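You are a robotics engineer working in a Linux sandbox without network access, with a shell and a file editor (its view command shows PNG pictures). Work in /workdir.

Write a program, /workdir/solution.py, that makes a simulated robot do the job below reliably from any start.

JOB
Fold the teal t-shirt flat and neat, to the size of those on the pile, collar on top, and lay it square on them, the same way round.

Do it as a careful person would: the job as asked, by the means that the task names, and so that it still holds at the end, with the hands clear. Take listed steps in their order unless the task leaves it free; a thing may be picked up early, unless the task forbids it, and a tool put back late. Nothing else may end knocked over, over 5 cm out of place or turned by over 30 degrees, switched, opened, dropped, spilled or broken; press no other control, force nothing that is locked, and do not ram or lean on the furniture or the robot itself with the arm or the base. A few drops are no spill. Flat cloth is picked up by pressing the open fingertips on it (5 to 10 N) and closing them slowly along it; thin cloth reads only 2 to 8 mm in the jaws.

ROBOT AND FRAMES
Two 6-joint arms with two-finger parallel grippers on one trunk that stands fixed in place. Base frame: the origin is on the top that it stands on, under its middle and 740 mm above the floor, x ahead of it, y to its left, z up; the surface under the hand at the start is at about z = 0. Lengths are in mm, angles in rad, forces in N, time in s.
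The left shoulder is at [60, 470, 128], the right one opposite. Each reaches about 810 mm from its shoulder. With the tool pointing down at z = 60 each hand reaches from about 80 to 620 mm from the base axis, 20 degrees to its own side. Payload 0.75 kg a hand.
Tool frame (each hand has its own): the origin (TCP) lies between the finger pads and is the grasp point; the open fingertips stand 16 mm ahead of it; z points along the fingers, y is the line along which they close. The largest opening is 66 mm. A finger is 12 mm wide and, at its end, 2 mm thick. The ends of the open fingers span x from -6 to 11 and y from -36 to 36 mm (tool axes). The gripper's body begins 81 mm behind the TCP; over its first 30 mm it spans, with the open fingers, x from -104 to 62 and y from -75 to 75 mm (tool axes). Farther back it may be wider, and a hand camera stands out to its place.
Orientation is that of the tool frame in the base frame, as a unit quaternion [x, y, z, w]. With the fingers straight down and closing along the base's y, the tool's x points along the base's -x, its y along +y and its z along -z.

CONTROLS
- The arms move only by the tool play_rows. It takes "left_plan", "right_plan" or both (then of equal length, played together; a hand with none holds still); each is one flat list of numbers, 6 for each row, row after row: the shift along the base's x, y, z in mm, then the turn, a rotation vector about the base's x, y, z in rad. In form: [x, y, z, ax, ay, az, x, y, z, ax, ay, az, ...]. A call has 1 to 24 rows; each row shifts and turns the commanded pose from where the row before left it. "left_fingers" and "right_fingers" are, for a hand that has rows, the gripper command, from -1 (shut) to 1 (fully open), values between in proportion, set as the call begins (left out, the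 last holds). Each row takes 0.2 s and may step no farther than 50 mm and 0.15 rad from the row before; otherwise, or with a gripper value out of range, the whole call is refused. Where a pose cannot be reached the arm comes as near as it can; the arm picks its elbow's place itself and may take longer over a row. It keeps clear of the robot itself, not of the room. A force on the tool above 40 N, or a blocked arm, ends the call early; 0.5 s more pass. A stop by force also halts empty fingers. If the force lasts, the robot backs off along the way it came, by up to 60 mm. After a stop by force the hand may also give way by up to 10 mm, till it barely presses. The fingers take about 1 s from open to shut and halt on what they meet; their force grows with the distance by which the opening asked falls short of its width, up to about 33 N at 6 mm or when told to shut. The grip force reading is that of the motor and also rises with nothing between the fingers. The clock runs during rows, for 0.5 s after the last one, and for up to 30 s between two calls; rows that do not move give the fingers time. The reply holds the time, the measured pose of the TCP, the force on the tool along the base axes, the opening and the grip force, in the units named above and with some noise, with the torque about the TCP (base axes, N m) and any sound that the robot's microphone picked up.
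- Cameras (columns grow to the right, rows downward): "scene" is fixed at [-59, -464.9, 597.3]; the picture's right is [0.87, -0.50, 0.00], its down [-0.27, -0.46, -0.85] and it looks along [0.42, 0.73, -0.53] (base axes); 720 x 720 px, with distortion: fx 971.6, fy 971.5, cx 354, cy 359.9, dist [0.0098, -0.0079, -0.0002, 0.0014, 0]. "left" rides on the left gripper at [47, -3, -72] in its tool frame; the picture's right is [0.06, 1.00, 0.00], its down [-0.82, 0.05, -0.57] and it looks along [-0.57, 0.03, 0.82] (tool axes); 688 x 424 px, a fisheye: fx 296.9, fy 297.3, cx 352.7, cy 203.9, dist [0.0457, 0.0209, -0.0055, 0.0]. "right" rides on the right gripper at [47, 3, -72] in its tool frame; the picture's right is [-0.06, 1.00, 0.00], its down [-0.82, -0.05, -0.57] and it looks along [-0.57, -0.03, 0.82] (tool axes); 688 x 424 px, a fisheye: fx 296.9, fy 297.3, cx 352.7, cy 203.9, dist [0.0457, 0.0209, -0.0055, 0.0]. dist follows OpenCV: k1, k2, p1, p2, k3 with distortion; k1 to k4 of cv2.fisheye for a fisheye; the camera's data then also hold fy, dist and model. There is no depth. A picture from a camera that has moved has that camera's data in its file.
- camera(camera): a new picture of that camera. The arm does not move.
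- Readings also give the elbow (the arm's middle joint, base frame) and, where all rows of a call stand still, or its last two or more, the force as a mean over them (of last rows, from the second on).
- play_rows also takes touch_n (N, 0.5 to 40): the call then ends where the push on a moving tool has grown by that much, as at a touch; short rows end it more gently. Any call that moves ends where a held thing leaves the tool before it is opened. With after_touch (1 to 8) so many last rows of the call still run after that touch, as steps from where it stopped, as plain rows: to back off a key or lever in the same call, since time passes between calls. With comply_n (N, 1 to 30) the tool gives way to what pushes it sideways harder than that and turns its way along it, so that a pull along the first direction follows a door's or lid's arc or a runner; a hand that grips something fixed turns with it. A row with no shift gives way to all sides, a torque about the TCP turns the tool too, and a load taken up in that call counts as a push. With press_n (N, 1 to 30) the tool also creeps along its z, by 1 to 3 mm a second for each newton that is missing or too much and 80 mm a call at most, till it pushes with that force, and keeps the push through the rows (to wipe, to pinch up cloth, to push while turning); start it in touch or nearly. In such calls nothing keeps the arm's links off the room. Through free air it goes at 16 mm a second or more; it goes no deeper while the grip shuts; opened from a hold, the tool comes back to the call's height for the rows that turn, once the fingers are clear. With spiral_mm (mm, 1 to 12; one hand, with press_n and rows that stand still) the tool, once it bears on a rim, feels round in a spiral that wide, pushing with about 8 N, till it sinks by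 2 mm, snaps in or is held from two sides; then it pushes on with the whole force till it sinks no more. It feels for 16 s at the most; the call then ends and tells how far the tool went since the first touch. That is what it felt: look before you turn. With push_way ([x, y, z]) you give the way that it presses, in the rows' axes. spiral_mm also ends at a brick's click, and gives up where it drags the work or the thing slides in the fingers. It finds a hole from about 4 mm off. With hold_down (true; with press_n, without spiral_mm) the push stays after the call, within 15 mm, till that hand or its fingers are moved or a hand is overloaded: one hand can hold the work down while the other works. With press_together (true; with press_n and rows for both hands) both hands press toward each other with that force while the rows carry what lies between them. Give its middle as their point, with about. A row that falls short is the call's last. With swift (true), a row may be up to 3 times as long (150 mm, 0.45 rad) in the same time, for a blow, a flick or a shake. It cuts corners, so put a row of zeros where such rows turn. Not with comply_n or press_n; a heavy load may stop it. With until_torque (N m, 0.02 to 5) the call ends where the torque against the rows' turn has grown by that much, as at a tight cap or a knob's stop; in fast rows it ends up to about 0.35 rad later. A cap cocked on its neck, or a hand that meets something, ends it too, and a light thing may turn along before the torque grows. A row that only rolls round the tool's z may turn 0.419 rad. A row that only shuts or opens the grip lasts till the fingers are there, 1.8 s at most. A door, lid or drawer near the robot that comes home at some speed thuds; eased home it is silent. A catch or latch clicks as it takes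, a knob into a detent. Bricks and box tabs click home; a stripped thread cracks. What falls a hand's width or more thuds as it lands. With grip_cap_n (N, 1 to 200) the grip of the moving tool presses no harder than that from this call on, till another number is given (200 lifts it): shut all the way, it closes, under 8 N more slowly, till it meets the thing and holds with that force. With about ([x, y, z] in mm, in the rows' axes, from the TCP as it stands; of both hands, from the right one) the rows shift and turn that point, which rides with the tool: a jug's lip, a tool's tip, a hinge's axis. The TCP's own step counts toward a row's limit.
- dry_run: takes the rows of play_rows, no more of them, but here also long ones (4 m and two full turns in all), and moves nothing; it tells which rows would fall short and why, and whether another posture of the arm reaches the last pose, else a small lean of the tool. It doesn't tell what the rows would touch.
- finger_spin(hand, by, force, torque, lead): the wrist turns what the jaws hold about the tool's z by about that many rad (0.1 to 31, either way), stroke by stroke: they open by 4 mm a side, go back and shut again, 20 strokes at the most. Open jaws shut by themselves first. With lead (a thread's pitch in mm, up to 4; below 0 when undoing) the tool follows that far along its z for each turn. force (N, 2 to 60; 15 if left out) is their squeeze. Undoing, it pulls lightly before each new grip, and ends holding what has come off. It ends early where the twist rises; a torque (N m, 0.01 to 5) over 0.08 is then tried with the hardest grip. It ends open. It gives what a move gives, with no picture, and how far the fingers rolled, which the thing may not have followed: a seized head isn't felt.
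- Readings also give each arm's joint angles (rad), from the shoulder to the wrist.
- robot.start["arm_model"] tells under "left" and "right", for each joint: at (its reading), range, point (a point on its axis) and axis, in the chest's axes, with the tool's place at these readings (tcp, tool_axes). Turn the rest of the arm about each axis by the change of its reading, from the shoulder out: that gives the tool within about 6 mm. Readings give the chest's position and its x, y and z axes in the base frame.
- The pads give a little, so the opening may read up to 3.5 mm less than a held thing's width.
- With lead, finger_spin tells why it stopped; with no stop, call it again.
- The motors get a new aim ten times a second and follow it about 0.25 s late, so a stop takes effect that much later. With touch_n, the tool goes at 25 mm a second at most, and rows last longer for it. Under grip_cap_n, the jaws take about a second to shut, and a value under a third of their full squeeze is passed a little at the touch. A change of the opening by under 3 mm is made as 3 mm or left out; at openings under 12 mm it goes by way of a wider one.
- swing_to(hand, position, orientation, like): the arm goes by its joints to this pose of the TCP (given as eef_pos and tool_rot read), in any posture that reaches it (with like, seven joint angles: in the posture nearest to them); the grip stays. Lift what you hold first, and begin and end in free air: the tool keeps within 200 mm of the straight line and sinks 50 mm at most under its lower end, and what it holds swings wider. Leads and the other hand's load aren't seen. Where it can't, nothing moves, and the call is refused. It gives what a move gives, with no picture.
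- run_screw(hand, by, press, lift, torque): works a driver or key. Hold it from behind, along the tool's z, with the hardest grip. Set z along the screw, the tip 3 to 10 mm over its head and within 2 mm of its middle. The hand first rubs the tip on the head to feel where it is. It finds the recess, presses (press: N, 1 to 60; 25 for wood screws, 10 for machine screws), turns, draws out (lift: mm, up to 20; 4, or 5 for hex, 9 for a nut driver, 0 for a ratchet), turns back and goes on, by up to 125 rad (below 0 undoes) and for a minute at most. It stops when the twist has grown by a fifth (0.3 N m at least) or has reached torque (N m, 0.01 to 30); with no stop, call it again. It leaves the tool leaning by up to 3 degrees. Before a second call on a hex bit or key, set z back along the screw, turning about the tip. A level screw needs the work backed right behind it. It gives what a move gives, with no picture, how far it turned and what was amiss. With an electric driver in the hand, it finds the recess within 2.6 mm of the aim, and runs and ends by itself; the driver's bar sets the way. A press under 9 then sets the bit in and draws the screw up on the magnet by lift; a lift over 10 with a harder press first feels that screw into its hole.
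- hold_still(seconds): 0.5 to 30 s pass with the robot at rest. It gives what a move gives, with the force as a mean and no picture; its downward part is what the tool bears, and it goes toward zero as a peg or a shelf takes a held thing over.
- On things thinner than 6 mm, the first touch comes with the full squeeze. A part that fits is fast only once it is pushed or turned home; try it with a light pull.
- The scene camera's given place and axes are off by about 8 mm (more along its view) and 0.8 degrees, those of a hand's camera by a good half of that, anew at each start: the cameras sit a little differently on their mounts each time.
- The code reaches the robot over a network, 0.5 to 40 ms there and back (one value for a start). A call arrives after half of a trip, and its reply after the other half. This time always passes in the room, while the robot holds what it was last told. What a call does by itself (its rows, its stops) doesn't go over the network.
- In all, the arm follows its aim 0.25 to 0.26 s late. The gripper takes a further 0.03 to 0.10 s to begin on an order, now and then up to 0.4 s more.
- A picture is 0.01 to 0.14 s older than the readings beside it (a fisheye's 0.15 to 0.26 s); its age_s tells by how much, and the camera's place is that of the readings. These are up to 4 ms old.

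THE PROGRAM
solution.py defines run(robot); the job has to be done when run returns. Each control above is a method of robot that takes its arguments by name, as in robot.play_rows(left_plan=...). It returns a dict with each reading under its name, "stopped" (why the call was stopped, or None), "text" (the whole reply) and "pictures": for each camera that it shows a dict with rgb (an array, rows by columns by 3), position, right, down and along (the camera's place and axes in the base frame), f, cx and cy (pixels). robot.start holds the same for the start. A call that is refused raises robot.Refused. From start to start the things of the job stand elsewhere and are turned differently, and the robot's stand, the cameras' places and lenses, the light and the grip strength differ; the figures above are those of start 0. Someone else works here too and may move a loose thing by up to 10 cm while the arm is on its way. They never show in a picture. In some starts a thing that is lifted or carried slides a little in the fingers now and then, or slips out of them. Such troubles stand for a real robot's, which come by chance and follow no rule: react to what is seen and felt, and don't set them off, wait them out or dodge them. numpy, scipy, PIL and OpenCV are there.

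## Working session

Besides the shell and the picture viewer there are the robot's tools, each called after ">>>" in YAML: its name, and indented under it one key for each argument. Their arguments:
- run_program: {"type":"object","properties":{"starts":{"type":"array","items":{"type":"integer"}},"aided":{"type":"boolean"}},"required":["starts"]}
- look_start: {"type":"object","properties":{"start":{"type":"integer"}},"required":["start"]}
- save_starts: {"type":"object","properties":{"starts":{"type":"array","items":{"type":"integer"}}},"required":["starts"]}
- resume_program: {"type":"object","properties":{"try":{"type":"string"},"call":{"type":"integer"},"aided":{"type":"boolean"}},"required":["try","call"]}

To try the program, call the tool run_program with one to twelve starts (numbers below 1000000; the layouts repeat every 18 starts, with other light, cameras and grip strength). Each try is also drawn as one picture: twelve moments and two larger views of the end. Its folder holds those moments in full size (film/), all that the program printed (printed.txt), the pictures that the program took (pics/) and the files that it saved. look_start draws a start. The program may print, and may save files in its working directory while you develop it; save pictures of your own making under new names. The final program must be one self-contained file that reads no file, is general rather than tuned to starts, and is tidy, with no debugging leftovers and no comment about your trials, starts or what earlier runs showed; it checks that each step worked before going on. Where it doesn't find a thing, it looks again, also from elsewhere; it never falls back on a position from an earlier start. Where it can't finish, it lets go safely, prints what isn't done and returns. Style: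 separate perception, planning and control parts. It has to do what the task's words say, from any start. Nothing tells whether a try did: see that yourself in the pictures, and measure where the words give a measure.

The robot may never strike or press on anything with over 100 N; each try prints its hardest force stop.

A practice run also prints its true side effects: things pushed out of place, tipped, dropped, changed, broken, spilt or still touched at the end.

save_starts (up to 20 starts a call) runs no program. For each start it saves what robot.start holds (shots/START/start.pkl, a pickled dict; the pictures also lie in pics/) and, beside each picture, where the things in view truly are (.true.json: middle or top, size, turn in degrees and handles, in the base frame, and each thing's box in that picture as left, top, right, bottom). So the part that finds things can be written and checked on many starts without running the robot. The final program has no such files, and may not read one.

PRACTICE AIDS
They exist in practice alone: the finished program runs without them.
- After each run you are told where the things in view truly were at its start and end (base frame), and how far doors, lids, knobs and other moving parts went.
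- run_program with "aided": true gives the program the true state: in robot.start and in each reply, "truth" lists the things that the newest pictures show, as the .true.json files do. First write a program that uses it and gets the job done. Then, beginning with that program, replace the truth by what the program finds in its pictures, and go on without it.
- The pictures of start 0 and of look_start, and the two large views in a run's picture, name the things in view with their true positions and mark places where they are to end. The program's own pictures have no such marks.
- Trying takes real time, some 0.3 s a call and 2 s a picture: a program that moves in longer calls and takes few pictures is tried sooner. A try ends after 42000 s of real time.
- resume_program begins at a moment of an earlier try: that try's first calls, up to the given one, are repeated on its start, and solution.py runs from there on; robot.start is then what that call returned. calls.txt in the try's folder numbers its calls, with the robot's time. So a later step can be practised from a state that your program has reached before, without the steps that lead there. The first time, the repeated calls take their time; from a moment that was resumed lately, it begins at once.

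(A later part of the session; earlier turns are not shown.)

View /workdir/tmp/m.jpg

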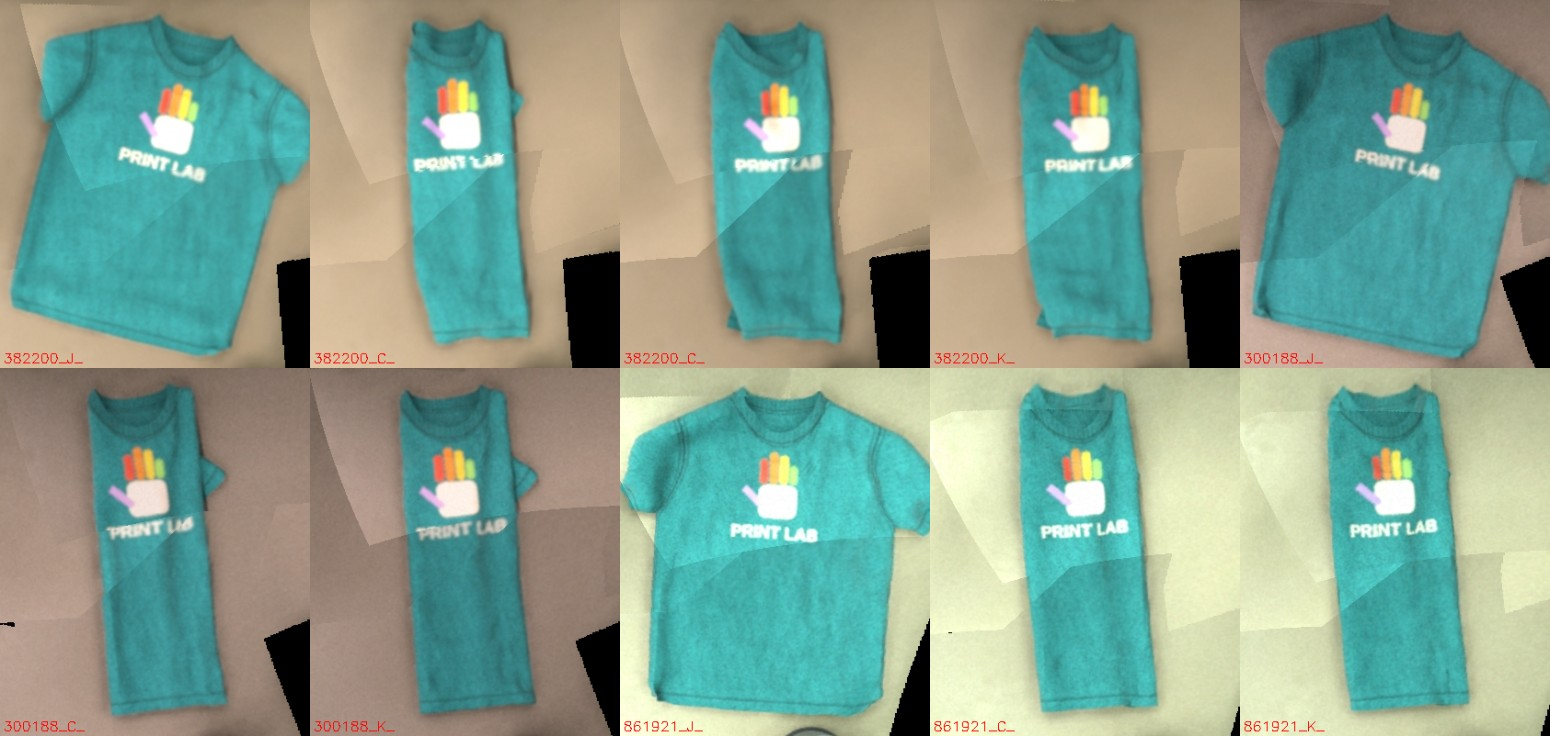

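```bash
cd /workdir; ls; cmp solution.py dev/clean_040.py && echo same; wc -l solution.py; ls dev/src; diff -r dev/src dev/src_040
```

```text
dev
pics
runs
shots
solution.py
start0
tmp
same
1568 solution.py
00_head.py
05_arm.py
10_cameras.py
20_maps.py
30_planning.py
35_handlings.py
40_control.py
45_skills.py
48_job.py
diff -r dev/src/00_head.py dev/src_040/00_head.py
26c26
< FLARE = 8.0  # the side folds widen while they hang, so they are made that far inside the pile's edges
---
> FLARE = 6.0  # the side folds widen while they hang, so they are made that far inside the pile's edges
diff -r dev/src/20_maps.py dev/src_040/20_maps.py
339c339
<     return max(beyond.max() / 33, abs(np.median(surplus)) / 12, bulge / 20)
---
>     return max(beyond.max() / 33, abs(np.median(surplus)) / 18, bulge / 20)
diff -r dev/src/45_skills.py dev/src_040/45_skills.py
14d13
< LEAST_SHIFT = 10.0  # what the cloth seems to have moved by less is an error of the views
99d97
<                 shift = shift * (np.linalg.norm(shift) > LEAST_SHIFT)
```

```bash
cd /workdir; cat dev/src/35_handlings.py
```

```text
# ---------------------------------------------------------------- planning: how the shirt is handled

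SIDES = {'left': 1, 'right': -1}
TABLE_MIDDLE = np.array([320.0, 90.0])  # of the part that both hands reach
PLACES = np.array(list(itertools.product(np.arange(420.0, 561, 10), np.arange(-40.0, 261, 10))))
ZIGZAG = 27.0  # by which the hands go beyond the left fold before they turn back
HANDS_APART = 78.0  # on the strip: so far in, the pinches keep the side folds shut
PLEAT = 26.0  # of each half of the strip, taken up into the fingers


@dataclass
class Handling:
    """Pinches, the legs (ways, mm a row) along which they are carried, and where the fingers slip off to."""
    name: str
    grasps: dict
    legs: list
    away: dict = field(default_factory=dict)
    firm: float = 0.0


@dataclass
class Plan:
    """A handling with the poses for its pinches and its legs."""
    handling: Handling
    pinch: dict
    paths: list
    cost: float

    @property
    def name(self):
        return self.handling.name


@dataclass
class Patting:
    """Poses in which the fingertips, so far open, press the cloth flat."""
    name: str
    poses: list
    opening: float


def choose_plan(room, handlings):
    """For the first handling that the arms can do, else the one they come nearest to; None if no pinch is in reach."""
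    plans = []
    for handling in handlings:
        legs = [ways for ways, _ in handling.legs]
        plans.append(Plan(handling, *plan_carry(room, handling.grasps, legs, handling.firm)))
        if plans[-1].cost < FORBIDDEN:
            break
    return min((plan for plan in plans if plan.pinch), key=lambda plan: plan.cost, default=None)


@dataclass
class Hold:
    """The line between the two pinches: the left hand is on its frame's left."""
    frame: Frame
    half: float
    floor: float
    leans: dict

    @classmethod
    def of(cls, grasps, room, stretch=0.0):
        left, right = (grasps[h].centre for h in HANDS)
        leans = {h: g.lean for h, g in grasps.items()}
        return cls(Frame.across(left, right), distance(left, right) / 2 + stretch, room.table, leans)

    def over(self, frame, ahead, height, lean=0.0):
        """The hands' ways with the line across frame, so far ahead of it and so high."""
        turn = wrap(frame.angle - self.frame.angle)
        return {h: Way(np.r_[frame.point(ahead, side * self.half), self.floor + height], turn,
                       lean * frame.ahead - side * self.leans[h] * frame.left) for h, side in SIDES.items()}

    def along(self, frame, *stations):
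        return [self.over(frame, *station) for station in stations]


def table_clearance(room, points):
    """How far places on the table lie from the wall, the pole's foot, the arms' plates and the pile."""
    pile = room.pile
    from_pile = abs(pile.frame.local(points)) - [pile.length / 2 + 10, pile.width / 2 + 10]
    from_plates = np.maximum(points[..., 0] - 170, 370 - abs(points[..., 1]))
    return np.min([-room.wall.local(points)[..., 0], np.linalg.norm(points, axis=-1) - POLE[0][1], from_plates,
                   from_pile.max(-1), 450 - points[..., 1]], 0)


def excess(value, scale):
    return (np.maximum(value, 0) / scale) ** 2


def choose_place(room, outline, visits, angles, wrists=()):
    """The frame in which cloth of this half outline lies clear and the visits (hand, a, b, height) are easiest.

    wrists are places (hand, a, b) over which a wrist must get for the next pinch.
    """
    outline = np.concatenate([np.linspace(p, q, 6) for p, q in zip(outline, outline[1:])])
    cloth = np.concatenate([outline * [1, part] for part in np.linspace(-1, 1, 7)])
    options = []
    for angle in angles:
        turn = Frame(np.zeros(2), angle)
        cost = excess(30 - table_clearance(room, PLACES[:, None] + turn.point(*cloth.T)).min(1), 6)
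        for hand, a, b, height in visits:
            tip = PLACES + turn.point(a, b)
            out = np.linalg.norm(tip - SHOULDER[hand][:2], axis=1)
            stretch = np.hypot(out, height + WRIST + TIP - SHOULDER[hand][2])
            cost += excess(stretch - 560, 80) + excess(stretch - 785, 6)
            cost += excess(200 - out, 25) + excess(135 - np.linalg.norm(tip, axis=1), 20)
            cost += excess(room.wall.local(tip)[:, 0] + 70, 25) * (height < WALL_HEIGHT)
        for hand, a, b in wrists:
            cost += excess(np.linalg.norm(PLACES + turn.point(a, b) - SHOULDER[hand][:2], axis=1) - 555, 8)
        options.append((cost.min(), Frame(PLACES[cost.argmin()], angle)))
    return min(options, key=lambda option: option[0])[1]


def both_hands(a, half, height):
    return [(hand, a, side * half, height) for hand, side in SIDES.items()]


def plan_stretch(room, shirt, ends, span):
    """Lifts the heap by two ends, draws them that far apart, and lays it down with the rest towards the robot."""
    middle = shirt.points.mean(0)
    ends = sorted(map(shirt.lobe, ends), key=lambda end: -end[1])
    grasps = {h: Grasp('spot', end, unit(end - middle), closing=100, opening=43, slack=30)
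              for h, end in zip(HANDS, ends)}
    wide = replace(Hold.of(grasps, room), frame=Frame(middle, 0.0), half=min(span / 2, HALF_SPAN) - 15)
    outline = [(25, 0), (25, HALF_SPAN), (-60, HALF_SPAN), (-70, HALF_BODY + 20), (-300, HALF_BODY + 20), (-300, 0)]
    place = choose_place(room, outline, both_hands(0, wide.half, 35) + both_hands(-270, wide.half, 370), [0])
    lift = [{h: Way(np.r_[g.centre, room.table + 190]) for h, g in grasps.items()},
            replace(wide, half=170).over(place, -200, 370), wide.over(place, -270, 370)]
    lay = wide.along(place, (-280, 300), (-220, 220), (-130, 130), (-40, 70), (0, 35))
    yield Handling('stretch', grasps, [(lift, 35), (lay, 30)])


def plan_flattening(room, shirt, corners):
    """Hangs the shirt from a left and a right corner and lays it out flat, ending with them near the robot."""
    edge, length = Frame.across(*corners), BODY_LENGTH
    inward = np.sign(edge.local(shirt.points.mean(0))[0])
    outward = [unit(side * edge.left - inward * edge.ahead) for side in SIDES.values()]
    grasps = {h: Grasp('corner', corner, out, closing=heading(out), opening=33, inset=5)
              for h, corner, out in zip(HANDS, corners, outward)}
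    hold = Hold.of(grasps, room)
    outline = [(0, 0), (-95, HALF_SPAN - 15), (-195, 200), (-170, HALF_BODY), (-length, HALF_BODY), (-length, 0)]
    place = choose_place(room, outline, both_hands(20, hold.half, length) + both_hands(-length, hold.half, 10),
                         np.arange(-25, 1, 2.5), [('left', -170, -75), ('right', 130 - length, -75)])
    lift = hold.along(hold.frame, (70 * inward, 150), (150 * inward, 320))
    lift += hold.along(place, (-70, length + 35), (20, length + 15))
    lay = hold.along(place, (20, length + 3), (-35, length - 30), (-220, 215), (-335, 110, 15), (20 - length, 35, 30))
    legs = [(lift, 35), (lay, 28), (hold.along(place, (5 - length, 10, 30)), 15)]
    away = {h: 12 * unit(side * place.left - place.ahead) for h, side in SIDES.items()}
    for slack in (10, 45):
        yield Handling('flatten', {h: replace(g, slack=slack) for h, g in grasps.items()}, legs, away)


def fold_line_grasps(shirt, collar, corners, half):
    """Grasps at the shoulder and at the hem, just inside the fold line that lies by half to the right."""
    shoulder, hem = collar.at(-20), collar.at(-BODY_LENGTH)
    if corners and distance(*corners) > 1.65 * HALF_BODY:
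        hem = Frame.across(*corners)
    top, bottom = (shirt.edge(end.point(0, 6 - min(out, shirt.sides(end, -30 * way)[1])), way * end.ahead, 45)
                   for end, way, out in ((shoulder, 1, half - 4), (hem, -1, half + 5)))
    line = unit(top - bottom)
    return {'left': Grasp('edge', top, line, closing=heading(line) + 90, opening=42, inset=17),
            'right': Grasp('edge', bottom, -line, closing=heading(line) + 90, opening=54, inset=24, layers=2)}


def plan_side_folds(room, shirt, chest, corners):
    """Hangs the shirt from its right fold line and lays it down in a zigzag, which tucks both sides under."""
    half, length = room.pile.width / 2 - FLARE, BODY_LENGTH
    grasps = fold_line_grasps(shirt, chest.at(room.pile.length / 2), corners, half)
    hold = Hold.of(grasps, room, stretch=7)
    visits = [(hand, a, b, height) for hand, a in zip(HANDS, (-30, 10 - length))
              for b, height in ((-110, 360), (50, 170), (0, 100), (-half, 10))]
    strip = choose_place(room, [(0, 0), (0, half + 13), (-length, half + 13), (-length, 0)],
                         visits + both_hands(-length / 2, half, 0), np.arange(-10, 6, 2.5))
    fold = strip.at(-10 - length / 2, half, turn=-90)  # on the left fold, pointing to the right one
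    left, right = shirt.sides(chest, -room.pile.length / 2)
    right = np.clip(right, half - 20, half)
    missed = left + right - 2 * half if abs(left - half) < 30 else 0  # by folds that are there already
    width, hang = 2 * half - missed / 2 - 3, right + HALF_SPAN - 1
    sleeve = ZIGZAG + hang - width + 3
    lift = hold.along(hold.frame, (-40, 130), (-90, 260))
    lift += hold.along(fold, (half + ZIGZAG + 10, hang + 36), (sleeve + 8, hang + 36))
    touch_down = hold.along(fold, (sleeve, hang))
    lay_left_side = hold.along(fold, (ZIGZAG + 72, width + 71), (ZIGZAG - 8, width))
    lay_middle = hold.along(fold, (52, width - 35), (width / 2, width / 2 + 4, -15), (width - 23, 40, -30))
    set_down = hold.along(fold, (width - 1, 16, -30))
    legs = [(lift, 35), (touch_down, 18), (lay_left_side, 25), (lay_middle, 22), (set_down, 15)]
    yield Handling('fold', grasps, legs, {h: 10 * fold.ahead for h in HANDS})


def plan_stacking(room, shirt, chest):
    """Lifts the strip at its middle, so that the halves hang back to back, and lays it on the pile, collar first."""
    pile = room.pile
    front, strip = pile.length / 2, centre_line(shirt, chest)
    edges = [shirt.edge(strip.point(-front - 4, side * pile.width / 2), side * strip.left, 45)
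             for side in SIDES.values()]
    inset = (distance(*edges) - HANDS_APART) / 2
    grasps = {h: Grasp('edge', edge, side * strip.left, closing=strip.angle, opening=FULL_OPENING, inset=inset,
                       slack=0, lean=lean, layers=4) for (h, side), edge, lean in zip(SIDES.items(), edges, (44, 4))}
    hold = Hold.of(grasps, room, stretch=3)
    lift = hold.along(hold.frame, (35, 90), (85, 175), (100, 260))
    hold = replace(hold, floor=pile.top)
    hang, rear = pile.length + 4 - PLEAT, -front - 4
    for start in front + np.array([25, 10, -5]):
        reach = distance(pile.frame.point(start, hold.half), SHOULDER['left'][:2])
        skew = np.interp(reach, (600, 720), (-7, 11))  # the cloth hangs farther right as the left arm stretches
        landing = pile.frame.at(start, skew)
        legs = [(lift, 22), (hold.along(landing, (8, hang + 42)), 25), (hold.along(landing, (0, hang + 15)), 12),
                (hold.along(landing, (-45, hang - 25)), 18), (hold.along(pile.frame, (0, front), (rear + 58, 48)), 20),
                (hold.along(pile.frame, (rear + PLEAT, 20)), 12)]
        yield Handling('stack', grasps, legs, {h: -10 * pile.frame.ahead for h in HANDS}, firm=1.0)


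def plan_drag(room, shirt):
    """Draws a shirt that lies out of reach towards the middle, with one hand."""
    way = TABLE_MIDDLE - shirt.points.mean(0)
    spot = shirt.lobe(shirt.extreme(unit(way)))
    grasp = Grasp('spot', spot, unit(way), closing=90, opening=40, slack=45)
    for hand in sorted(HANDS, key=lambda h: distance(spot, SHOULDER[h][:2])):
        ways = [{hand: Way(np.r_[spot + part * way, room.table + 30])} for part in (0.6, 1.2)]
        yield Handling('drag', {hand: grasp}, [(ways, 25)])


def plan_trailing(room, poses, hand):
    """The path on which hand lays the shirt across the table, while the other hand, which lost it, stands aside."""
    aside = {h: Pose(np.array([330.0, 420 * side, 300]), poses[h].yaw) for h, side in SIDES.items()}
    tips = [np.r_[TABLE_MIDDLE + (100, SIDES[hand] * out - 30), room.table + height]
            for out, height in ((-150, 400), (40, 170), (240, 25))]
    path = plan_path(room, [{**aside, hand: replace(aside[hand], tip=tip)} for tip in tips])[0]
    return plan_travel(room, poses, path[0], height=280) + path[1:]


def pat_poses(room, hand, frame, spots, height):
    """Poses with both fingertips in line with frame; spots that are out of reach are left out."""
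    yaw = reachable_yaw(hand, frame.angle - 90 * SIDES[hand])
    options = [best_poses(room, {hand: pinch_choices(np.r_[frame.point(*spot), height], yaw, 10, np.zeros(2))})
               for spot in spots]
    return [poses for poses, cost in options if cost < FORBIDDEN]


def plan_creasing(room, shirt, chest):
    """Pats along both side folds of the strip, so that they keep their shape when it is lifted."""
    lane = shirt.sides(chest, -room.pile.length / 2).mean() - 12
    spots = [(a, side * lane) for side in (1, -1) for a in np.linspace(50, -265, 5)[::side]]
    return Patting('crease', pat_poses(room, 'left', centre_line(shirt, chest), spots, room.table + 18), 40)


def plan_smoothing(room, chest):
    """Pats the shirt on the pile all over; the sides come first, so that they do not spread."""
    lane = room.pile.width / 2 - 28
    spots = [(a, part * lane) for a in (-55, 40) for part in (1, -1, 0, 0.55, -0.55)]
    return Patting('smooth', pat_poses(room, 'right', chest, spots, room.pile.top + FOLDED_HEIGHT), 46)


def next_handlings(room, shirt, chest, history, neat_strip):
    """What would bring the shirt on from how it lies, the best first."""
    corners, sleeves, last = find_hem_corners(shirt, chest), find_sleeve_ends(shirt), history[-1]
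    if neat_strip and last == 'crease':
        yield plan_stacking(room, shirt, chest)
    if lies_straight(shirt, chest) and (last == 'flatten' or not corners):
        yield plan_side_folds(room, shirt, chest, corners)
    if corners:
        hem = Frame.across(*corners)
        if -30 < hem.angle < 110 and lies_face_down(shirt):  # hung from its right side, it is turned like a page
            yield plan_flattening(room, shirt, [shirt.extreme(towards(hem.angle - 35)), corners[1]])
        yield plan_flattening(room, shirt, corners if abs(hem.angle) < 110 else corners[::-1])
    if last in ('fold', 'crease'):
        yield plan_flattening(room, shirt, shirt.rear_corners(BASE))
    if sleeves and set(history) <= {'start', 'trouble'}:
        yield plan_stretch(room, shirt, sleeves, 2 * HALF_SPAN)
    if last in ('stretch', 'flatten') and shirt.area > 0.4 * SHIRT_AREA:
        yield plan_flattening(room, shirt, find_neighbouring_corners(shirt))
    yield plan_stretch(room, shirt, shirt.ends(), distance(*shirt.ends()) + 50)
    yield plan_drag(room, shirt)


def feasible_plans(room, options):
    for handlings in options:
        with suppress(Trouble):
            plan = choose_plan(room, handlings)
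            if plan:
                yield plan


def plan_next(room, shirt, history):
    """The next step; history names those so far. With each fold that was made, more is let pass in the strip."""
    chest = find_chest(shirt.map, room.pile)
    lenience = 1 + 0.3 * history[:-1].count('fold')
    neat_strip = lies_straight(shirt, chest) and strip_error(shirt, chest, room.pile) < lenience
    if neat_strip and history[-1] == 'fold':
        return plan_creasing(room, shirt, chest)
    futile = max(shirt.unmoved - 1, 0)  # once a step has twice changed nothing, the others take their turns
    options = next_handlings(room, shirt, chest, history, neat_strip)
    plans = list(itertools.islice(feasible_plans(room, options), futile + 1))
    if not plans:
        raise Trouble('the shirt is out of reach')
    return plans[futile % len(plans)]
```

```bash
cd /workdir; cat dev/src/00_head.py dev/src/05_arm.py
```

```text
"""Fold the crumpled t-shirt like those on the pile and lay it on them.

The robot looks how the shirt lies, does the step that this calls for, and looks again. The steps are:
stretch it by its sleeves, lay it flat by its hem, fold both sides under, crease these folds, fold it in half onto
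the pile, and pat it flat there.

Lengths are in mm, angles in degrees, all in the base frame unless said otherwise.
"""
import itertools
import math
from contextlib import suppress
from dataclasses import dataclass, field, replace

import cv2
import numpy as np
from scipy import ndimage
from scipy.optimize import least_squares
from scipy.spatial.transform import Rotation as Rot

HANDS = ('left', 'right')
TIP = 16.0  # the fingertips stand this far ahead of the TCP
FULL_OPENING = 66.0
UP = np.array([0.0, 0.0, 1.0])
BODY_LENGTH, HALF_BODY, HALF_SPAN, SHIRT_AREA = 425.0, 157.0, 240.0, 148000.0  # of the shirt lying open
FOLDED_HEIGHT = 22.0
FLARE = 8.0  # the side folds widen while they hang, so they are made that far inside the pile's edges
CAUTIOUS_REACH = 530.0  # no hand goes farther ahead till it is seen how much room there is


class Trouble(Exception):
    """A step did not work out; the job goes on from a new look."""


class Slip(Trouble):
    """The shirt has left a hand in the air."""


def unit(v):
    return np.asarray(v, float) / (np.linalg.norm(v, axis=-1, keepdims=True) + 1e-9)


def dot(a, b):
    return (a * b).sum(-1)


def heading(v):
    return math.degrees(math.atan2(v[1], v[0]))


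def towards(angle):
    return np.array([math.cos(math.radians(angle)), math.sin(math.radians(angle))])


def left_of(v):
    return np.array([-v[1], v[0]])


def wrap(angle):
    return (angle + 180) % 360 - 180


def distance(a, b):
    return float(np.linalg.norm(np.subtract(a, b)))


@dataclass
class Frame:
    """A place and a direction on the table: a ahead along it, b to its left."""
    origin: np.ndarray
    angle: float

    @classmethod
    def across(cls, left, right):
        return cls((left + right) / 2, wrap(heading(left - right) - 90))

    @property
    def ahead(self):
        return towards(self.angle)

    @property
    def left(self):
        return left_of(self.ahead)

    def point(self, a, b=0.0):
        return self.origin + np.multiply.outer(a, self.ahead) + np.multiply.outer(b, self.left)

    def at(self, a, b=0.0, turn=0.0):
        return Frame(self.point(a, b), self.angle + turn)

    def local(self, points):
        return (np.asarray(points)[..., :2] - self.origin) @ np.c_[self.ahead, self.left]


BASE = Frame(np.zeros(2), 0.0)


@dataclass
class Pile:
    """The top shirt of the pile; its frame lies in its middle and points to the collar."""
    frame: Frame
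    length: float
    width: float
    top: float
    look: np.ndarray = None  # where it has ink


@dataclass
class Room:
    """What is known of the surroundings; the wall's frame lies at its foot and points into it."""
    table: float = 0.0
    wall: Frame = field(default_factory=lambda: BASE.at(CAUTIOUS_REACH))
    pile: Pile = None


# ---------------------------------------------------------------- the arms' geometry

SHOULDER = {'left': np.array([60.0, 470.0, 128.0]), 'right': np.array([60.0, -470.0, 128.0])}
UPPER_ARM, FOREARM, WRIST = 305.9, 300.0, 199.8
SOFTNESS = np.radians([0.35, 0.23]) / 1000  # of shoulder and elbow, in rad per N mm
FRICTION = np.array([1700.0, 850.0])  # N mm
HAND_WEIGHT = 7.0  # N


def arm_links(hand, tcp, fingers):
    """Elbow, wrist and the elbow's axis, for TCP places and directions of the fingers."""
    wrist = tcp - WRIST * fingers
    reach = wrist - SHOULDER[hand]
    span = np.clip(np.linalg.norm(reach, axis=-1, keepdims=True), 50, UPPER_ARM + FOREARM - 0.01)
    along = (UPPER_ARM ** 2 - FOREARM ** 2 + span ** 2) / (2 * span)
    hinge = unit(np.cross(UP, reach))
    elbow = SHOULDER[hand] + along * unit(reach) + np.sqrt(UPPER_ARM ** 2 - along ** 2) * np.cross(unit(reach), hinge)
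    return elbow, wrist, hinge


def turn_joints(hand, tcp, tool, angles):
    """Where the tool gets to when the six joints turn on by these angles."""
    fingers = tool.apply(UP)
    elbow, wrist, hinge = arm_links(hand, tcp, fingers)
    forearm = unit(wrist - elbow)
    joints = [(SHOULDER[hand], UP), (SHOULDER[hand], hinge), (elbow, hinge),
              (wrist, forearm), (wrist, unit(np.cross(forearm, fingers))), (wrist, fingers)]
    for (point, axis), angle in zip(joints[::-1], angles[::-1]):
        turn = Rot.from_rotvec(axis * angle, degrees=True)
        tcp, tool = point + turn.apply(tcp - point), turn * tool
    return tcp, tool


def trailing(hand, tcp, fingers, force):
    """How far the tool will lie off its command along a track; force is the reading where the track begins."""
    elbow, wrist, hinge = arm_links(hand, tcp, fingers)
    joints = np.stack([np.broadcast_to(SHOULDER[hand], elbow.shape), elbow], 1)
    wrist_levers, tcp_levers = (np.cross(hinge[:, None], p[:, None] - joints) for p in (wrist, tcp))
    upper, fore = unit(elbow - SHOULDER[hand]), unit(wrist - elbow)
    angles = np.c_[np.arctan2(dot(upper, np.cross(hinge, UP)), upper[:, 2]), np.arccos(dot(upper, fore))]
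    torques = [wrist_levers[0] @ force]
    for turn in np.diff(angles, axis=0):
        torques.append(np.clip(torques[-1] - turn / SOFTNESS, -FRICTION, FRICTION))
    return np.einsum('nj,nji->ni', SOFTNESS * (torques - HAND_WEIGHT * wrist_levers[..., 2]), tcp_levers)
```

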